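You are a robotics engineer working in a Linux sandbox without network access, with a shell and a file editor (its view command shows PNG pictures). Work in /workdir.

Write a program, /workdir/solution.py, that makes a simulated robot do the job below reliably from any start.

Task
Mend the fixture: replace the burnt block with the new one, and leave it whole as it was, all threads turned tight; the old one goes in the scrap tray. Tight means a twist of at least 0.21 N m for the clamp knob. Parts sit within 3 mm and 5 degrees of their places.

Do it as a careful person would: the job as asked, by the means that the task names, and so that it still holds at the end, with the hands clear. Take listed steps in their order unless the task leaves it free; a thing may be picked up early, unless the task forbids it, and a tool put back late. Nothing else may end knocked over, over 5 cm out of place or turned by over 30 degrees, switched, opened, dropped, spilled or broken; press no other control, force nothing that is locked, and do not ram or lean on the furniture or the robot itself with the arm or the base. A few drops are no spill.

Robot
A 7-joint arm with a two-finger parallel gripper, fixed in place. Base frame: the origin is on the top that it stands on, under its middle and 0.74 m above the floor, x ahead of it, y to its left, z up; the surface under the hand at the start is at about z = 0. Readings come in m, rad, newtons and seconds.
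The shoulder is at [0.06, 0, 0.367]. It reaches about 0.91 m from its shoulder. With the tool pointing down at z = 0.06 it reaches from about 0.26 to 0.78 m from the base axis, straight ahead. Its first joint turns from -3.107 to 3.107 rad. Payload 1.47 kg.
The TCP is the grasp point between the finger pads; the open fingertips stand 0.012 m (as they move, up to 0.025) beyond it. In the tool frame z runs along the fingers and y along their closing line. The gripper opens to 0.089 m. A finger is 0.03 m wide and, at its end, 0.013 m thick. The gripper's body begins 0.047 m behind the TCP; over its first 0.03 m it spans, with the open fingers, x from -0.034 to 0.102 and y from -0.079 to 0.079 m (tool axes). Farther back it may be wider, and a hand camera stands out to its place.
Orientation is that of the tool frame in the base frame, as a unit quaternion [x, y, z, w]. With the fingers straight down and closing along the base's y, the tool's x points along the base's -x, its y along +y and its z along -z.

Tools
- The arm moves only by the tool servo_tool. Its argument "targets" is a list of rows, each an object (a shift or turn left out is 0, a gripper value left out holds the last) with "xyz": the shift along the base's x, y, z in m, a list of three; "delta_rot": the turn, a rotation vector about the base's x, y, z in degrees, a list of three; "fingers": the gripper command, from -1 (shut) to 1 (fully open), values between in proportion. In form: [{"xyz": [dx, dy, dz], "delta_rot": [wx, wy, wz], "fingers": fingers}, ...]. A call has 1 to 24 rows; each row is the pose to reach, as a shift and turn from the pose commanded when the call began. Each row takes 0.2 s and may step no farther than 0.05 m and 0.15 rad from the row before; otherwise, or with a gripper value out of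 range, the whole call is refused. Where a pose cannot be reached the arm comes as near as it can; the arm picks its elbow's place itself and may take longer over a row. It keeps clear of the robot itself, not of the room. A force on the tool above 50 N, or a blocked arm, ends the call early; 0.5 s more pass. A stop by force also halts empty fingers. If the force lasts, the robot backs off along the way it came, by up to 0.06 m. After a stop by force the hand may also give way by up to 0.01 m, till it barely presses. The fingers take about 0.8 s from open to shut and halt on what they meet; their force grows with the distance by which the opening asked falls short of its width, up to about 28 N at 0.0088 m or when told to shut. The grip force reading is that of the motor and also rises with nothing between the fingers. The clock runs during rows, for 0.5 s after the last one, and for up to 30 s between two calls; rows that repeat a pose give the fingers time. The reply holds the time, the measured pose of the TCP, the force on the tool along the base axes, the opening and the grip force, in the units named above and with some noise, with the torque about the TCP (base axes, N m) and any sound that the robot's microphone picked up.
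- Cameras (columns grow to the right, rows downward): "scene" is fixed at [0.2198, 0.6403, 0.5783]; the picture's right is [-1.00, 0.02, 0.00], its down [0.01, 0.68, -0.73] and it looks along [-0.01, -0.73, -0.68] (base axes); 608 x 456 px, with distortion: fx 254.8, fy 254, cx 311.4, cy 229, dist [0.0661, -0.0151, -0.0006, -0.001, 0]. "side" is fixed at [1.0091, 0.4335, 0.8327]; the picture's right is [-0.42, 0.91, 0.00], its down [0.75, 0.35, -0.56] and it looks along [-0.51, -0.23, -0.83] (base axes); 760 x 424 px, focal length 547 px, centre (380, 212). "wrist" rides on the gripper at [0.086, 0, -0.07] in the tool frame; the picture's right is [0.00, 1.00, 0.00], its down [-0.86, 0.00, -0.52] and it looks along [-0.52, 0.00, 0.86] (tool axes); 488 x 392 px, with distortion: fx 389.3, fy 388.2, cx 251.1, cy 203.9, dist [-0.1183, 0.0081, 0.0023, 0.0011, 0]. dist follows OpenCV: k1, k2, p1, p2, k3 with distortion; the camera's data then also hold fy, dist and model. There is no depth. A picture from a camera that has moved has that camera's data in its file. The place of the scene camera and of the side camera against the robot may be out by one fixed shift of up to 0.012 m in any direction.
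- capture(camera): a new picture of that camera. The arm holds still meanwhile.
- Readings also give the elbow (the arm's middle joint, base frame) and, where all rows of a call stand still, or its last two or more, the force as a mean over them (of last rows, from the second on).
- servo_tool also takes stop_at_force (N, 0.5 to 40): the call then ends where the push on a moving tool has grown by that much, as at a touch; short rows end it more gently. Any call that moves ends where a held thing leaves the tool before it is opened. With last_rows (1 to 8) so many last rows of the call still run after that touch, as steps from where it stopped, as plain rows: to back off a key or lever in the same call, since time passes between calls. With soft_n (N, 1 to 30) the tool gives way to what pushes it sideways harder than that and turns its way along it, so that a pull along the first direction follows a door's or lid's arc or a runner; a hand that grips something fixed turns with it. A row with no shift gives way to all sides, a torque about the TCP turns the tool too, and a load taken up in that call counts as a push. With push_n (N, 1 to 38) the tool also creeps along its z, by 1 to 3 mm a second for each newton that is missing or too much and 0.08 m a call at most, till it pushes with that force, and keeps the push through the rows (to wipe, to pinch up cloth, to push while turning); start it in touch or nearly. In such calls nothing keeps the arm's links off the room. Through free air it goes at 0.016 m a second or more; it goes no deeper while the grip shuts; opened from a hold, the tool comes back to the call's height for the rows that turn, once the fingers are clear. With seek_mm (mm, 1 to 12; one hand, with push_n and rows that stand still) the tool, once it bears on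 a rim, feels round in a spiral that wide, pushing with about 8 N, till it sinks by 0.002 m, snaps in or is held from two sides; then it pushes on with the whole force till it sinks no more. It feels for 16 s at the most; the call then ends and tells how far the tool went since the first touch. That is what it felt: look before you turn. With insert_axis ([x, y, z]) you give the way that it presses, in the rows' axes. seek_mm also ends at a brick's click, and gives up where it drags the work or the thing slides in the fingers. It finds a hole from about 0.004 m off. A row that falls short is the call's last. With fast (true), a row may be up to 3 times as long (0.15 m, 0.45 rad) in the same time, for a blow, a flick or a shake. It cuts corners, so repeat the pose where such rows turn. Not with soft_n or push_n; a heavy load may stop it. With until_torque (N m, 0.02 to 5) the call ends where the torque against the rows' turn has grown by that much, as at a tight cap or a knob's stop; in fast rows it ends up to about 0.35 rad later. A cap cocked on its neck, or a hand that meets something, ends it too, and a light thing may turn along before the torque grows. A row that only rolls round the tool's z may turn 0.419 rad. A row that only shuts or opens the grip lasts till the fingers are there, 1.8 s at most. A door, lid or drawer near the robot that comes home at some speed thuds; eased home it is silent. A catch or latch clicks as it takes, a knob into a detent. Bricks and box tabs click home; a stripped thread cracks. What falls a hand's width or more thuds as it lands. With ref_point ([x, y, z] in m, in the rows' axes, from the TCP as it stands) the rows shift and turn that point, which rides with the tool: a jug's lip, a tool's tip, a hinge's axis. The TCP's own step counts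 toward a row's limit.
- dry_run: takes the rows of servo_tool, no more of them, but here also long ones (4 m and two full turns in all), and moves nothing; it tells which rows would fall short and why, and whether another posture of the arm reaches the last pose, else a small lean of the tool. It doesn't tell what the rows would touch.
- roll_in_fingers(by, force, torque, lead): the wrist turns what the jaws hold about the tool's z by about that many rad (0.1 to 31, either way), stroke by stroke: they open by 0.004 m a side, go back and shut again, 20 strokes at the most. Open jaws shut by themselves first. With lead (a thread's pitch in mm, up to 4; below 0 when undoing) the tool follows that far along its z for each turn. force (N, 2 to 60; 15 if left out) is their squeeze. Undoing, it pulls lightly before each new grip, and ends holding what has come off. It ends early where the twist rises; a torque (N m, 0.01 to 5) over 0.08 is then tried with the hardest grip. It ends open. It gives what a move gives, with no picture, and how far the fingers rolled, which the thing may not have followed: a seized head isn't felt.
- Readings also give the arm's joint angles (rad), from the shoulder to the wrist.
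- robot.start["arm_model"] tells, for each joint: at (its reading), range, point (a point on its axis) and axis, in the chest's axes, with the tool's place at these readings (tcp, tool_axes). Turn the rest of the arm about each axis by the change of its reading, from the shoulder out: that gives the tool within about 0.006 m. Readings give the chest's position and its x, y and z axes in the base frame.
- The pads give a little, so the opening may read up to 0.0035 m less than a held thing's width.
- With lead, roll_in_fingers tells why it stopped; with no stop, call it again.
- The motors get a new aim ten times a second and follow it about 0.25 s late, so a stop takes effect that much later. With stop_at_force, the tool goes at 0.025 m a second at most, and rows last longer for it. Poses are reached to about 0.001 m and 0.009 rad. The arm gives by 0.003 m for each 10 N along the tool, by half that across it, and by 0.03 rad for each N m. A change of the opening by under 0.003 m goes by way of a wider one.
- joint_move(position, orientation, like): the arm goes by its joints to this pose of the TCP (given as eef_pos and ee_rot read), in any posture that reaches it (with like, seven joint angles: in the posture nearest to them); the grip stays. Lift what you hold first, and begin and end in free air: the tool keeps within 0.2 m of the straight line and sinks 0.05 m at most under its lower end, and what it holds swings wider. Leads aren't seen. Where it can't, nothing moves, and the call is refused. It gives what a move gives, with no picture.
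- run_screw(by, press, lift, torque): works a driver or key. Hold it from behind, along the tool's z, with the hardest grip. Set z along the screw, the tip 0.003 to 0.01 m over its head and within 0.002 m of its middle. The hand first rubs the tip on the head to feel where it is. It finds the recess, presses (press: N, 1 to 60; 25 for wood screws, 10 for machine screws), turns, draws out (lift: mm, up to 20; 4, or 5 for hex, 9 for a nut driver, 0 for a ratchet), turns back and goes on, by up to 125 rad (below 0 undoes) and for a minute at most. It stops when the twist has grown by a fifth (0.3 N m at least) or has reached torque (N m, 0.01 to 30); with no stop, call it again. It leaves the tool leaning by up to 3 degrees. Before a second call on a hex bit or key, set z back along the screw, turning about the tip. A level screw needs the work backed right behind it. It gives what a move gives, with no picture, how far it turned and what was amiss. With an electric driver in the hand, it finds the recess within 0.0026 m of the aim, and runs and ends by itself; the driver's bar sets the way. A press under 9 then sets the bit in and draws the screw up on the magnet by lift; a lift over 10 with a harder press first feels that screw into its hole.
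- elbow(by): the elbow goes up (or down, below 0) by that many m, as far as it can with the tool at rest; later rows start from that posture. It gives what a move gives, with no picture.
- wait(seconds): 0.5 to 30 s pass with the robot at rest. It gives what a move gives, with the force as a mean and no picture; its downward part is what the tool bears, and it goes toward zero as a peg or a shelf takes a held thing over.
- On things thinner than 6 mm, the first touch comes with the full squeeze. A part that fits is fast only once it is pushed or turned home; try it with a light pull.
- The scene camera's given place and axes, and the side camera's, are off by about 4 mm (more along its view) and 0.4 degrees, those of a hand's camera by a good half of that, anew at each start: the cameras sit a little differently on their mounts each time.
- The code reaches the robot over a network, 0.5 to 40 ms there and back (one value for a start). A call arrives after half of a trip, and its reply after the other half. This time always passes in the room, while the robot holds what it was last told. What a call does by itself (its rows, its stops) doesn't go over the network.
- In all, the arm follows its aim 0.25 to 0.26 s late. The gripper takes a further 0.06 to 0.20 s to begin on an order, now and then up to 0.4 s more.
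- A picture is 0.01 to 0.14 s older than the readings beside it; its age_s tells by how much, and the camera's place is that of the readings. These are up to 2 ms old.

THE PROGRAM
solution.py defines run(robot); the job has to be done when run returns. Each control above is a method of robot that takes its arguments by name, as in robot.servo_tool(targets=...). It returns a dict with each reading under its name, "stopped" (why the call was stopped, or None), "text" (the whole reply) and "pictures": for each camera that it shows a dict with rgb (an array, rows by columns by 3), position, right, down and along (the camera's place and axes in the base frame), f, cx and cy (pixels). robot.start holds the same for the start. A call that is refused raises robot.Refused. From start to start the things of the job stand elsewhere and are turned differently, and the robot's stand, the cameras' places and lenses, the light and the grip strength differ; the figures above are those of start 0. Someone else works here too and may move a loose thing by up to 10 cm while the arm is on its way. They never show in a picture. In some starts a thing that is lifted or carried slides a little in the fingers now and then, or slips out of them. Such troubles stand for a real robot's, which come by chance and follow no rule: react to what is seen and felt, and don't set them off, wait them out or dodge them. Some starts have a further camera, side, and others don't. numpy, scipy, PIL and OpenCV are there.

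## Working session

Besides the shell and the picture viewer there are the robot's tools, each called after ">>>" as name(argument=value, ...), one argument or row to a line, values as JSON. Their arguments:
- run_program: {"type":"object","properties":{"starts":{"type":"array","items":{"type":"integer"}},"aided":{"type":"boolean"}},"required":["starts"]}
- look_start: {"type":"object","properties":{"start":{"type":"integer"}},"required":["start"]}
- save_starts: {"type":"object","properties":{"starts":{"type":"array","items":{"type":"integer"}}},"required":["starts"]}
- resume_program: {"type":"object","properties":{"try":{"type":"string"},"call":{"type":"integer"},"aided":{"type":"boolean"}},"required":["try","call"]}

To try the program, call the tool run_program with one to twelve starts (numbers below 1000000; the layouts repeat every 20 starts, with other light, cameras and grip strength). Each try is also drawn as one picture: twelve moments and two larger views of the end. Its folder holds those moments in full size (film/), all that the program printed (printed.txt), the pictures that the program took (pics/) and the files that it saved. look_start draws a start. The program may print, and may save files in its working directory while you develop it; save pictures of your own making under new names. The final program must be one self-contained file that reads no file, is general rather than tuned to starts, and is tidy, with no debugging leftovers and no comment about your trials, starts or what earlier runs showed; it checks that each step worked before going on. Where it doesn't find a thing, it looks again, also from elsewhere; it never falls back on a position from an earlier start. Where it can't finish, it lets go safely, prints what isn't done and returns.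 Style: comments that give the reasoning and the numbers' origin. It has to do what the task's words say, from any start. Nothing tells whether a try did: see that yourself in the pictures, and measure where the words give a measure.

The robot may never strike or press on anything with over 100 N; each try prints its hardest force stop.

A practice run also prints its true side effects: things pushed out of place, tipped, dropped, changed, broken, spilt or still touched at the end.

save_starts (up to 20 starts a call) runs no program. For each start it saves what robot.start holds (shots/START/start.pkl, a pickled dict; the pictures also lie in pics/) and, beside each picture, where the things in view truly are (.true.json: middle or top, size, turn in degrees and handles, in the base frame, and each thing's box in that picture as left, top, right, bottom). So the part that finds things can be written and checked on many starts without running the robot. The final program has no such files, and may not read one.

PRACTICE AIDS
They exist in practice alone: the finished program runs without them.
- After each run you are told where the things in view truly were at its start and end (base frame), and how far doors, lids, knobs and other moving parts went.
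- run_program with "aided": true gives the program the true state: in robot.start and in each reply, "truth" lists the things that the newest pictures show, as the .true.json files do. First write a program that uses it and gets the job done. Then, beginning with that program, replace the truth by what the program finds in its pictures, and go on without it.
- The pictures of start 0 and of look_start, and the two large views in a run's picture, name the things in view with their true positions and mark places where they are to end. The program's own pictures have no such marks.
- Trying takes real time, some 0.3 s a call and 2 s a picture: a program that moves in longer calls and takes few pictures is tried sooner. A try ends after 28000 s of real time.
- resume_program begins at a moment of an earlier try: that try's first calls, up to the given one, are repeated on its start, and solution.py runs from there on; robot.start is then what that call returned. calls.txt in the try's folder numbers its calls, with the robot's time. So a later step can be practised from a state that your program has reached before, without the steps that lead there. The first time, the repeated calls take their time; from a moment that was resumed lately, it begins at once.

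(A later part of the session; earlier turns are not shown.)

```bash
cd /workdir/dev; wc -l p1_vision.py p2_robot.py p3_job.py tail.py; cat mk.sh; cat p1_vision.py
```

```text
  612 p1_vision.py
  476 p2_robot.py
  417 p3_job.py
   49 tail.py
 1554 total
cd /workdir/dev
cat p1_vision.py p2_robot.py p3_job.py > prog.py
if [ "$1" = final ]; then cp prog.py ../solution.py; else cat prog.py tail.py > ../solution.py; fi
python3 -c "import ast;ast.parse(open('/workdir/solution.py').read())"; wc -l ../solution.py
"""Mend the test fixture: swap its burnt block for the new one.

The order is the leaflet's, first backwards and then forwards: knob off, guide
plate off, burnt block into the scrap tray, new block in, plate on, knob tight.

Things are found by colour, then measured by fitting their edges to pictures of
the hand camera, which is first calibrated on the bolted-down fixture. Whatever
is loose is looked at again just before it is gripped, measured again in the
fingers before it is fitted, and checked after it is let go.

Units are metres and radians. A pose is a 4 x 4 matrix; a thing's own frame
lies in the middle of its foot, with x along its length and z up.
"""
import itertools

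import cv2
import numpy as np
from numpy.linalg import inv, norm
from scipy.spatial import ConvexHull, cKDTree
from scipy.spatial.transform import Rotation

MM = 1e-3
DEG = np.pi / 180
UP = np.array([0.0, 0.0, 1.0])


# ---------------------------------------------------------------- poses

def pose(xyz=(0, 0, 0), turn=(0, 0, 0)):
    """The pose of a shift and a rotation vector."""
    T = np.eye(4)
    T[:3, :3] = cv2.Rodrigues(np.array(turn, float))[0]
    T[:3, 3] = xyz
    return T


def level(x, y, yaw, z=0.0):
    return pose((x, y, z), (0, 0, yaw))


def pointing_down(xyz, yaw):
    """A tool pose with the fingers down; the camera looks along the heading yaw."""
    return pose(xyz, (0, 0, yaw)) @ pose(turn=(0, np.pi, 0))


def apply(T, points):
    return np.asarray(points) @ T[:3, :3].T + T[:3, 3]


def raised(T, by):
    return pose((0, 0, by)) @ T


def nudged(T, step, about=(0, 0, 0)):
    """T shifted and turned along the base axes, about a point of its own frame."""
    centre = apply(T, about)
    return pose(centre + step[:3], step[3:6]) @ pose(-centre) @ T


def turn_between(A, B):
    return Rotation.from_matrix(B[:3, :3] @ A[:3, :3].T).as_rotvec()


def heading(T):
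    return np.arctan2(T[1, 0], T[0, 0])


def tilt(T):
    return np.arccos(np.clip(T[2, 2], -1, 1))


def wrapped(angle, period=2 * np.pi):
    return (angle + period / 2) % period - period / 2


def unit(v):
    return v / np.maximum(norm(v, axis=-1, keepdims=True), 1e-12)


def grid(*axes):
    return np.array(list(itertools.product(*axes)), float)


# ---------------------------------------------------------------- shapes

class Solid:
    """A convex body, given by its corners in millimetres."""

    def __init__(self, corners):
        self.corners = np.array(corners, float) * MM
        self.planes = np.unique(ConvexHull(self.corners).equations.round(7), axis=0)

    def distance(self, points):
        """A lower bound on the distance of points from it; negative inside."""
        return (points @ self.planes[:, :3].T + self.planes[:, 3]).max(-1)

    def blocks(self, points, eye, behind=False):
        """Which points it hides from the eye (with behind: or is the backdrop of)."""
        height = points @ self.planes[:, :3].T + self.planes[:, 3] + 0.1 * MM
        rate = unit(eye - points) @ self.planes[:, :3].T
        rate[np.abs(rate) < 1e-9] = 1e-9
        cut = -height / rate
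        enter = np.where(rate < 0, cut, -np.inf).max(1)
        leave = np.where(rate > 0, cut, np.inf).min(1)
        return leave > (enter if behind else np.maximum(enter, 0))


def box(length, width, z0, z1, x=0, y=0):
    return Solid(grid((x - length / 2, x + length / 2), (y - width / 2, y + width / 2), (z0, z1)))


def circle(diameter, z, sides=24):
    angle = np.arange(sides) * 2 * np.pi / sides
    return np.c_[diameter / 2 * np.cos(angle), diameter / 2 * np.sin(angle), np.full(sides, z)]


def turned(*rings):
    """A body of revolution from (diameter, height) pairs."""
    return Solid(np.vstack([circle(d, z) for d, z in rings]))


def rectangle(length, width, z, x=0):
    return np.array([(x + i * length / 2, j * width / 2, z) for i, j in ((-1, -1), (1, -1), (1, 1), (-1, 1))])


def along_loop(corners, spacing):
    """Evenly spaced points on a closed polygon, and its direction at each."""
    sides = np.roll(corners, -1, 0) - corners
    ends = np.cumsum(norm(sides, axis=1))
    at = np.arange(spacing / 2, ends[-1], spacing)
    k = np.searchsorted(ends, at)
    way = unit(sides)[k]
    return corners[k] + sides[k] - way * (ends[k] - at)[:, None], way


class Shape:
    """A thing as convex solids, plus the creases (closed loops, mm) that show on it.

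    colours: for each solid, the colours that it may show; the first of all is the thing's own.
    handle: the box (mm) that the pads may bear on. tips: the fingertips' height (mm) over
    its foot in the proper grip. rests: the turns (degrees) in which it can come to lie.
    floors: the heights (mm) at which it is expected to.
    """

    def __init__(self, colours, solids, creases=(), is_round=False, handle=None, tips=0, rests=(), floors=(0,)):
        self.colours, self.solids, self.is_round = [names.split() for names in colours], solids, is_round
        self.creases = [np.array(loop) * MM for loop in creases]
        self.corners = np.vstack([s.corners for s in solids])
        self.middle = (self.corners.min(0) + self.corners.max(0)) / 2
        self.size = np.ptp(self.corners, axis=0)
        self.tips, self.floors = tips * MM, floors
        self.rests = [np.eye(4)] + [pose(turn=np.array(turn) * DEG) for turn in rests]
        # Corners alone would let the stud pass through the middle of the long plate.
        spread = grid(np.linspace(-1, 1, 15), (-1, 0, 1), (0,)) * np.ptp(solids[0].corners, axis=0) / 2
        self.points = self.corners if is_round else np.vstack([self.corners, spread])
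        if handle:
            self.handle = grid(*np.linspace(handle.corners.min(0), handle.corners.max(0), 5).T)

    def lowest(self, T):
        return apply(T, self.corners)[:, 2].min()

    def resting(self, T, xy):
        """The pose T, shifted so that it lies on the bench with its middle at xy."""
        return pose((*(xy - apply(T, self.middle)[:2]), -self.lowest(T))) @ T

    def edges(self, view, T):
        """Points of the edges that the view should show, and the edges' directions."""
        to_camera = inv(view.pose) @ T
        eye = inv(to_camera)[:3, 3]
        spacing = 3 * norm(eye - self.middle) / view.focal[0]       # about every third pixel
        points, ways = [], []
        for solid in self.solids:
            q = apply(to_camera, solid.corners)
            rim = cv2.convexHull((q[:, :2] / np.maximum(q[:, 2:], 1e-3)).astype('f'), returnPoints=False)
            p, w = along_loop(solid.corners[rim.ravel()], spacing)
            keep = np.ones(len(p), bool)
            for other in self.solids:
                if other is not solid:      # a part's outline hardly shows against the part itself
                    keep &= ~other.blocks(p, eye, behind=bool(self.colours))
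            points.append(p[keep])
            ways.append(w[keep])
        outline = cKDTree(view.pixels(apply(T, np.vstack(points))))
        for loop in self.creases:
            p, w = along_loop(loop, spacing)
            keep = outline.query(view.pixels(apply(T, p)))[0] > 4   # closer edges blur into one
            for solid in self.solids:
                if solid.distance(loop).max() > -0.5 * MM:          # a recess is not hidden by its host
                    keep &= ~solid.blocks(p, eye)
            points.append(p[keep])
            ways.append(w[keep])
        points, ways = np.vstack(points), np.vstack(ways)
        keep = view.shows(apply(T, points))
        return points[keep], ways[keep]


# The parts' sizes (mm) were measured in pictures of the hand camera.
POCKET_X = 52           # both pockets, from the stud
POCKET_FLOOR = 16       # the top of the base
RIM_TOP = 21
PLATE_SEAT = 30         # the plate lies on the blocks' shoulders and the stud's collar
KNOB_SEAT = 42
STUD_TOP = 54
THREAD_START = 49.5     # height of the knob's foot when it rests on the first turn
PITCH = 1.25            # an M8 stud
TRAY_FLOOR = 4

BASE = box(188, 88, 0, POCKET_FLOOR)
STUD = turned((8, 0), (8, STUD_TOP))
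FRAME = [BASE, STUD, turned((16, 0), (16, PLATE_SEAT))] + [box(54, 40, 0, RIM_TOP, x) for x in (-POCKET_X, POCKET_X)]
# On a block the fingertips must stay above its pocket's rim, 5 mm over its foot.
BLOCK_BUILD = dict(
    solids=[box(44, 30, 0, 14), Solid(np.vstack([rectangle(32, 20, 14), rectangle(32, 20, 18.5), rectangle(29, 17, 20)]))],
    creases=[rectangle(44, 30, z) for z in (0, 14)] + [rectangle(14, 30, x, 7)[:, ::-1] for x in (-22, 22)],
    handle=box(44, 30, 0, 14), tips=6.8, rests=[(90, 0, 0), (0, 90, 0), (180, 0, 0)], floors=(0, POCKET_FLOOR))
BLOCK = Shape(['orange', 'orange'], **BLOCK_BUILD)
BURNT = Shape(['orange black', 'black'], **BLOCK_BUILD)
PINS = grid(np.linspace(-12.5, 12.5, 6), (-6, 6), (20.3,)) * MM     # on top of a block
PLATE = Shape(['white'], [box(174, 54, 0, 12)],
              [rectangle(174, 54, 12), circle(9.8, 12)] + [rectangle(33, 21, 7, x) for x in (-POCKET_X, POCKET_X)],
              handle=box(30, 54, 0, 12), tips=2, rests=[(180, 0, 0)], floors=(0, PLATE_SEAT))
KNOB = Shape(['black', 'black'], [turned((20, 0), (20, 17)), turned((32, 17), (32, 27.4), (18, 29.4), (2, 30))],
             is_round=True, handle=box(10, 10, 15, 28), tips=10, rests=[(90, 0, 0), (70, 0, 0), (180, 0, 0)])
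TRAY = Shape(['red white orange black'], [box(130, 110, 0, 28)], [rectangle(130, 110, 28)])
FIXTURE = Shape([], [BASE, box(174, 54, PLATE_SEAT, KNOB_SEAT)],
                [rectangle(174, 54, KNOB_SEAT)]
                + [rectangle(33, 21, PLATE_SEAT + 7, x) for x in (-POCKET_X, POCKET_X)])
# The leaflet is a board that leans back by 30 degrees over its foot; its front faces -y.
LEAFLET = Shape([], [Solid([(x, y, z) for x in (-210, 210) for y, z in ((-97, 0), (-93, 0), (54, 265), (58, 263))]),
                     box(420, 193, 0, 3)])


def fingertip(opening):
    """How far the fingertips stand beyond the TCP (felt on the bench at six openings)."""
    return np.interp(opening, np.array([0, 18, 31, 53, 71, 89]) * MM,
                     np.array([24.3, 25.2, 24.9, 22.9, 18.6, 12.4]) * MM)


def finger_solids(opening):
    """Each finger's pad and, behind it, its wider links, in the tool frame."""
    tip, half = fingertip(opening) / MM, opening / 2 / MM
    return [solid for side in (-1, 1) for solid in (
        box(32, 14, tip - 60, tip, y=side * (half + 7)),
        box(36, 30, tip - 65, tip - 28, y=side * (half + 19)))]


# ---------------------------------------------------------------- pictures

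def camera_pose(picture):
    T = np.eye(4)
    T[:3, :3] = Rotation.from_matrix(np.array([picture[k] for k in ('right', 'down', 'along')]).T).as_matrix()
    T[:3, 3] = picture['position']
    return T


def colour_masks(rgb):
    """Sort the pixels by colour, with the green bench mat as white balance and grey card."""
    smooth = cv2.GaussianBlur(rgb.astype('f'), (0, 0), 1.0) + 4
    ratios = np.log(smooth[..., 1:2] / smooth[..., ::2])            # log G/R and log G/B
    greenish = (ratios.mean(2) > 0.05) & (ratios[..., 0] > 0.03) & (np.abs(ratios[..., 1] - 0.07) < 0.13)
    mat_ratios, mat_light = np.array([0.14, 0.07]), 140.0           # the mat in neutral light
    if greenish.mean() > 0.02:
        mat_ratios = np.median(ratios[greenish], axis=0)
        mat_light = np.median(smooth[..., 1][greenish])
    a, b = np.moveaxis(ratios - mat_ratios, 2, 0)                   # the mat is at 0, grey at (-0.13, -0.07)
    light = smooth.max(2) / mat_light
    mat = (a + b > -0.9 * mat_ratios.mean()) & (a > -0.09) & (np.abs(b) < 0.12) & (light > 0.3)
    blue = (b < -0.17) & (a > 0.02) & (light > 0.3)
    red, green, blue_part = np.exp(-a - 0.14), 1.0, np.exp(-b - 0.07)
    hue = (red - green) / np.maximum(red - blue_part, 1e-3)         # yellow 0.1, orange 0.45, red 1
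    vivid = red - np.minimum(blue_part, green) > 0.25 * red
    grey = ~mat & ~blue & ~vivid
    relief = np.abs(light - cv2.blur(light, (9, 9)))
    return {'mat': mat, 'white': grey & (light > 0.72), 'black': grey & (light <= 0.72),
            'orange': vivid & (hue > 0.27) & (hue < 0.72),
            'red': vivid & (hue > 0.8) & (red > 1.3),
            'print': ~mat & (cv2.dilate(relief, np.ones((15, 15), np.uint8)) > 0.15)}


class View:
    """A picture with its camera. For the hand camera also the tool's pose and the fingers."""

    def __init__(self, picture, mount=None, correction=None, opening=0.0):
        self.rgb = np.asarray(picture['rgb'])[..., :3]
        self.height, self.width = self.rgb.shape[:2]
        self.focal = np.array([picture['f'], picture.get('fy', picture['f'])], float)
        self.centre = np.array([picture['cx'], picture['cy']], float)
        self.lens = np.array(picture.get('dist', np.zeros(5)), float)
        self.given = self.pose = camera_pose(picture)
        self.masks = colour_masks(self.rgb)
        self.screens = []                                           # (solid, pose) of all that hides edges
        self.open = np.ones((self.height, self.width), bool)        # where the hand is not in the way
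        if mount is not None:
            self.pose = self.given @ correction
            self.tool = self.given @ inv(mount)
            self.cover(finger_solids(opening), self.tool)

    def cover(self, solids, T):
        """Leave out what these solids, right in front of the lens, hide."""
        self.screens += [(solid, T) for solid in solids]
        self.open &= ~self.silhouette(solids, T, grow=5)

    def lens_pixels(self, q):
        """Pixels of points in the camera's frame (OpenCV's lens model)."""
        x, y = np.moveaxis(q[..., :2] / np.maximum(q[..., 2:], 1e-3), -1, 0)
        k1, k2, p1, p2, k3 = self.lens
        # The polynomial folds back far outside the picture, so it is held at the corners' radius.
        r2 = np.minimum(x * x + y * y, 1.3 * np.sum((self.centre / self.focal) ** 2))
        gain = 1 + r2 * (k1 + r2 * (k2 + r2 * k3))
        bent = np.stack([x * gain + 2 * p1 * x * y + p2 * (r2 + 2 * x * x),
                         y * gain + 2 * p2 * x * y + p1 * (r2 + 2 * y * y)], -1)
        return np.clip(bent * self.focal + self.centre, -4000, 4000)

    def pixels(self, points):
        return self.lens_pixels(apply(inv(self.pose), points))

    def point_at(self, pixel, z):
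        """Where a pixel's ray meets the height z; None if it doesn't."""
        matrix = np.array([[self.focal[0], 0, self.centre[0]], [0, self.focal[1], self.centre[1]], [0, 0, 1]])
        flat = cv2.undistortPoints(np.array([[pixel]], float), matrix, self.lens).ravel()
        ray = self.pose[:3, :3] @ np.r_[flat, 1]
        return self.pose[:3, 3] + ray * (z - self.pose[2, 3]) / ray[2] if ray[2] < -0.1 else None

    def inside(self, uv, border):
        return (uv >= border).all(-1) & (uv <= (self.width - 1 - border, self.height - 1 - border)).all(-1)

    def shows(self, points):
        """Which points are in the picture and not behind anything known."""
        seen = self.inside(self.pixels(points), 5)
        for solid, T in self.screens:
            back = inv(T)
            seen &= ~solid.blocks(apply(back, points), apply(back, self.pose[:3, 3]))
        return seen

    def sample(self, colour, points):
        """For each point: whether it is in view, and whether it has that colour there."""
        uv = self.pixels(points)
        u, v = np.moveaxis(np.clip(uv.round().astype(int), 0, (self.width - 1, self.height - 1)), -1, 0)
        seen = self.inside(uv, 1) & self.open[v, u]
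        return seen, seen & self.masks[colour][v, u]

    def silhouette(self, solids, T, grow=0):
        canvas = np.zeros((self.height, self.width), np.uint8)
        to_camera = inv(self.pose) @ T
        for solid in solids:
            uv = self.lens_pixels(apply(to_camera, solid.corners))
            cv2.fillConvexPoly(canvas, cv2.convexHull((uv * 8).astype(np.int32)), 1, shift=3)
        if grow:
            canvas = cv2.dilate(canvas, np.ones((2 * grow + 1,) * 2, np.uint8))
        return canvas.view(bool)

    def find_edges(self, uv, normal, reach):
        """The offset (px) and strength of the best colour step within reach, across each edge point."""
        steps = np.arange(-reach - 1.5, reach + 1.51, 0.5)
        image, profile = self.rgb.astype('f'), 0
        for aside in (-1.5, 0, 1.5):            # averaged along the edge against the grain
            at = (uv + aside * normal[:, ::-1] * (1, -1))[:, None] + steps[:, None] * normal[:, None]
            profile = profile + cv2.remap(image, at.astype('f'), None, cv2.INTER_CUBIC,
                                          borderMode=cv2.BORDER_REPLICATE) / 3
        slope = norm(profile[:, 2:] - profile[:, :-2], axis=2)
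        before, here, after, steps = slope[:, :-2], slope[:, 1:-1], slope[:, 2:], steps[2:-2]
        peaks = here * ((here > before) & (here >= after))
        best = np.arange(len(uv)), (peaks * np.exp(-0.5 * (steps / reach) ** 2)).argmax(1)
        vertex = 0.25 * (before - after) / np.minimum(before - 2 * here + after, -1e-6)
        return steps[best[1]] + np.clip(vertex[best], -0.25, 0.25), peaks[best]


# ---------------------------------------------------------------- fitting

EDGE_CONTRAST = 6       # grey levels a pixel; the mat's own grain stays below this


def edge_matches(shape, view, T, reach):
    """Model edge points, the picture's edges next to them, their normals, and how many were sought."""
    points, ways = shape.edges(view, T)
    if not len(points):
        return points, np.zeros((0, 2)), np.zeros((0, 2)), 0
    uv = view.pixels(apply(T, points))
    normal = unit(view.pixels(apply(T, points + 0.1 * MM * ways)) - uv)[:, ::-1] * (1, -1)
    offset, strength = view.find_edges(uv, normal, reach)
    found = strength > EDGE_CONTRAST
    return points[found], (uv + offset[:, None] * normal)[found], normal[found], len(points)


def agreement(shape, views, T):
    """The share of the shape's edges that lie on an edge of the picture, in the worst view."""
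    shares = []
    for view in views:
        points, uv, _, sought = edge_matches(shape, view, T, 3)
        shares.append(np.sum(norm(view.pixels(apply(T, points)) - uv, axis=1) < 1.2) / max(sought, 20))
    return min(shares)


def fit_edges(shape, views, model, spread, reaches=(7, 5, 3, 2, 2)):
    """Robust Gauss-Newton on edge distances. model(x) sets the cameras and returns the
    thing's pose; spread is how far each entry of x may be expected to stray from 0."""
    spread = np.array(spread, float)
    x = np.zeros(len(spread))

    def misses(x):
        T = model(x * spread)
        return np.concatenate([((view.pixels(apply(T, p)) - uv) * n).sum(1)
                               for view, (p, uv, n, _) in zip(views, matches)])

    for reach in reaches:
        T = model(x * spread)
        matches = [edge_matches(shape, view, T, reach) for view in views]
        if sum(len(m[0]) for m in matches) < 12:
            break
        miss = misses(x)
        slope = np.stack([(misses(x + 1e-3 * e) - miss) / 1e-3 for e in np.eye(len(x))], 1)
        step = np.zeros(len(x))
        for _ in range(6):
            # Neighbouring points err together, so each counts as good to 2 px only.
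            weighted = slope.T / (1 + ((miss + slope @ step) / (0.3 * reach)) ** 2) / 2 ** 2
            step = -np.linalg.solve(weighted @ slope + np.eye(len(x)), weighted @ miss + x)
        x = x + step
    return model(x * spread)


# How far a fit may shift (x, y, z) and turn (about x, y, z) a thing.
LYING_FLAT = (20 * MM, 20 * MM, 0.05 * MM, 0.03 * DEG, 0.03 * DEG, 20 * DEG)
LEVEL = (20 * MM, 20 * MM, 20 * MM, 0.03 * DEG, 0.03 * DEG, 20 * DEG)
ANY_WAY = (20 * MM,) * 3 + (20 * DEG,) * 3


def fit_pose(shape, views, T, spread, **options):
    return fit_edges(shape, views, lambda x: nudged(T, x, shape.middle), spread, **options)


def levelled(shape, T):
    """T, tipped by the least angle that makes one of its axes plumb."""
    axes = np.vstack([T[:3, :3].T, -T[:3, :3].T])
    up = axes[axes[:, 2].argmax()]
    return nudged(T, np.r_[0, 0, 0, unit(np.cross(up, UP)) * np.arccos(min(up[2], 1))], shape.middle)


def fit_at_rest(shape, views, T):
    """The plainest pose that explains the pictures: flat on a known floor, else level, else anyhow."""
    free = fit_pose(shape, views, T, ANY_WAY)
    needed = agreement(shape, views, free) - 0.08
    for start in (T, free):
        flat = fit_pose(shape, views, levelled(shape, start), LEVEL)
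        trials = [fit_pose(shape, views, raised(flat, floor * MM - shape.lowest(flat)), LYING_FLAT, reaches=(4, 3, 2))
                  for floor in shape.floors if abs(floor * MM - shape.lowest(flat)) < 4 * MM]
        for trial in trials + [flat]:
            if agreement(shape, views, trial) >= needed:
                return trial
    return free


def pin_contrast(view, T):
    """Grey levels by which the mean picture of a block's twelve pins differs from a plain face."""
    patch = grid(*[np.linspace(-1.8, 1.8, 9) * MM] * 2, (0,))
    uv = view.pixels(apply(T, PINS[:, None] + patch)).astype('f')
    mean = cv2.remap(view.rgb.astype('f').mean(2), uv, None, cv2.INTER_LINEAR).mean(0)
    slope = np.c_[patch[:, :2], np.ones(len(patch))]
    return np.ptp(mean - slope @ np.linalg.lstsq(slope, mean, rcond=None)[0])


def colour_share(shape, view, T):
    """The share of the thing's pixels that have its colours, in its worst solid."""
    left = view.open
    eye = apply(inv(T), view.pose[:3, 3])
    distance = [abs(solid.corners[:, 2].mean() - eye[2]) for solid in shape.solids]     # they are stacked along z
    whole = np.count_nonzero(view.silhouette(shape.solids, T) & left)
    shares = []
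    for k in np.argsort(distance):
        drawn = view.silhouette([shape.solids[k]], T) & left
        left = left & ~drawn
        if np.count_nonzero(drawn) > max(0.25 * whole, 30):
            shares.append(np.any([view.masks[colour][drawn] for colour in shape.colours[k]], axis=0).mean())
    return min(shares, default=0.0)


def likeness(shape, views, T):
    """0 to 1: how well both edges and colours bear out the pose."""
    return agreement(shape, views, T) * min(1.0, min(colour_share(shape, view, T) for view in views) / 0.6)


def climb(score, T, steps, about):
    """Pattern search for the pose of highest score; steps are rows of shift and turn."""
    best = score(T)
    for scale in (1, 0.5, 0.25):
        for _ in range(12):
            start = best
            for step, sign in itertools.product(steps, (scale, -scale)):
                trial = nudged(T, sign * step, about)
                value = score(trial)
                if value > best:
                    best, T = value, trial
            if best == start:
                break
    return best, T


def blobs(view, shape, ignore=False):
    """Patches of the shape's colour and about its size: (filled mask, its middle in space)."""
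    mask = view.masks[shape.colours[0][0]] & view.open & ~np.asarray(ignore)
    mask = cv2.morphologyEx(mask.astype(np.uint8), cv2.MORPH_OPEN, np.ones((2, 2), np.uint8))
    # The scorch mark cuts the burnt block's orange into pieces, up to 25 mm apart.
    gap = int(np.clip(25 * MM * view.focal[0] / view.pose[2, 3], 3, 61)) if shape is BURNT else 3
    joined = cv2.morphologyEx(mask, cv2.MORPH_CLOSE, np.ones((gap | 1,) * 2, np.uint8))
    for contour in cv2.findContours(joined, cv2.RETR_EXTERNAL, cv2.CHAIN_APPROX_SIMPLE)[0]:
        hull = cv2.convexHull(contour)
        moments = cv2.moments(hull)
        if moments['m00'] < 20:
            continue
        point = view.point_at(np.array([moments['m10'], moments['m01']]) / moments['m00'], shape.middle[2])
        if point is None or norm(point[:2]) > 1.0:      # well out of the arm's reach
            continue
        depth = apply(inv(view.pose), point)[2]
        if 0.25 < moments['m00'] * (depth / view.focal[0]) ** 2 / (shape.size[0] * shape.size[1]) < 4:
            yield cv2.fillConvexPoly(np.zeros_like(mask), hull, 1).view(bool), point


def fit_blob(shape, view, blob, point, rest=np.eye(4), any_height=False):
    """The pose, lying as in rest, whose silhouette best covers the blob; and their overlap (0 to 1)."""
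    area = np.count_nonzero(blob & view.open)

    def overlap(T):
        drawn = view.silhouette(shape.solids, T) & view.open
        both = np.count_nonzero(drawn & blob)
        return both / max(np.count_nonzero(drawn) + area - both, 1)

    T = max((shape.resting(level(0, 0, yaw) @ rest, point[:2]) for yaw in np.arange(24) * 15 * DEG), key=overlap)
    stride = shape.size[0] / 15
    steps = [(stride, 0, 0, 0, 0, 0), (0, stride, 0, 0, 0, 0), (0, 0, 0, 0, 0, 8 * DEG)]
    if any_height:
        steps.append((*(10 * MM * unit(view.pose[:3, 3] - point)), 0, 0, 0))
    return climb(overlap, T, np.array(steps), shape.middle)


def sightings(shape, views, ignore):
    """Rough poses of all that could be the shape lying on the bench, the likeliest first."""
    found = []
    ring = along_loop(rectangle(*(shape.size[:2] + 80 * MM), 0), 10 * MM)[0]
    for view in views:
        for blob, point in blobs(view, shape, ignore(view)):
            overlap, T = fit_blob(shape, view, blob, point)
            seen, mat = view.sample('mat', apply(T, ring))      # the leaflet's drawings have no mat round them
            if overlap > 0.4:
                found.append((overlap + mat.sum() / max(seen.sum(), 1) / 2 + seen.mean() / 4, T))
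    return [T for _, T in sorted(found, key=lambda entry: -entry[0])]


# ---------------------------------------------------------------- the bench from above

BENCH_CORNER, BENCH_SIZE = np.array([-0.45, -0.95]), np.array([1.55, 1.9])    # the arm's reach, and a margin


def bench_cells(cell):
    return np.moveaxis(np.indices((BENCH_SIZE / cell).astype(int)), 0, -1) * cell + BENCH_CORNER


def bench_map(views, colour, z, cell):
    """For each cell of the bench, whether some view shows the colour at the height z there."""
    points = np.insert(bench_cells(cell), 2, z, axis=2)
    return np.any([view.sample(colour, points)[1] for view in views], axis=0)


def bench_outline(views):
    """The mat's hull, as a tall solid: walls stand only beyond it."""
    cell = 10 * MM
    mat = cv2.erode(bench_map(views, 'mat', 0, cell).astype(np.uint8), np.ones((5, 5), np.uint8))     # drops specks
    points = np.vstack([bench_cells(cell)[mat > 0] / MM, circle(400, 0)[:, :2]])    # the robot stands on it, too
    return Solid(np.vstack([np.insert(points, 2, z, axis=1) for z in (-3000, 3000)]))


def match_pattern(views, pattern, cell, yaws, bias=lambda cells, yaw: 0):
    """The best score of a pattern of (colour, weight, points in mm), and the level pose that has it."""
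    pad = int(np.ceil(max(norm(points[:, :2], axis=1).max() for *_, points in pattern) * MM / cell))
    layers = [(np.pad(bench_map(views, colour, z * MM, cell), pad) * np.float32(weight / len(points)),
               points[points[:, 2] == z] * MM)
              for colour, weight, points in pattern for z in np.unique(points[:, 2])]
    cells = bench_cells(cell)
    rows, columns = cells.shape[:2]
    best = -np.inf, None
    for yaw in yaws:
        total = np.zeros((rows, columns), 'f')
        for image, points in layers:
            for i, j in (apply(level(0, 0, yaw), points)[:, :2] / cell).round().astype(int) + pad:
                total += image[i:i + rows, j:j + columns]
        total = cv2.blur(total, (3, 3)) + bias(cells, yaw)      # the blur picks the middle of a plateau
        if total.max() > best[0]:
            best = total.max(), level(*cells.reshape(-1, 2)[total.argmax()], yaw)
    return best


def find_fixture(view):
    """A white frame with a dark knob and two windows, as an island on the mat; the score is 1 at most."""
    frame = np.vstack([grid((-78, -62, -46, -30, 30, 46, 62, 78), (-21, 21), (KNOB_SEAT,)),
                       grid((-82, 82), (-10, 10), (KNOB_SEAT,))])
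    dark = np.vstack([grid((-POCKET_X - 6, -POCKET_X + 6, POCKET_X - 6, POCKET_X + 6), (0,), (PLATE_SEAT + 6,)),
                      grid((-7, 7), (-7, 7), (68,))])
    island = grid(np.linspace(-85, 85, 7), (-36, 0, 36), (POCKET_FLOOR,))
    shore = along_loop(rectangle(260, 140, 0), 30)[0]
    pattern = [('white', 0.5, frame), ('white', -0.3, dark), ('mat', -0.7, island), ('red', -0.7, island),
               ('mat', 0.5, shore)]
    return match_pattern([view], pattern, 4 * MM, np.arange(0, 180, 5) * DEG)


def find_leaflet(views, fixture):
    """The leaflet: printed paper, no mat within its outline, and mat all round its foot."""
    board = np.array([(x, -95 + 0.575 * z, z) for x, z in grid(np.linspace(-198, 198, 11), (12, 70, 130, 190, 250))])
    foot = grid(np.linspace(-198, 198, 11), (-85, 0, 85), (0,))
    pattern = [('mat', -2.0, np.vstack([board, foot])), ('mat', 1.0, along_loop(rectangle(446, 219, 0), 20)[0]),
               ('print', 0.6, board)]

    def facing_away(cells, yaw):        # it is there to be read at work
        return -0.3 * (unit(fixture[:2, 3] - cells) @ (np.sin(yaw), -np.cos(yaw)) < 0.2)

    return match_pattern(views, pattern, 8 * MM, np.arange(0, 360, 3) * DEG, facing_away)
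```

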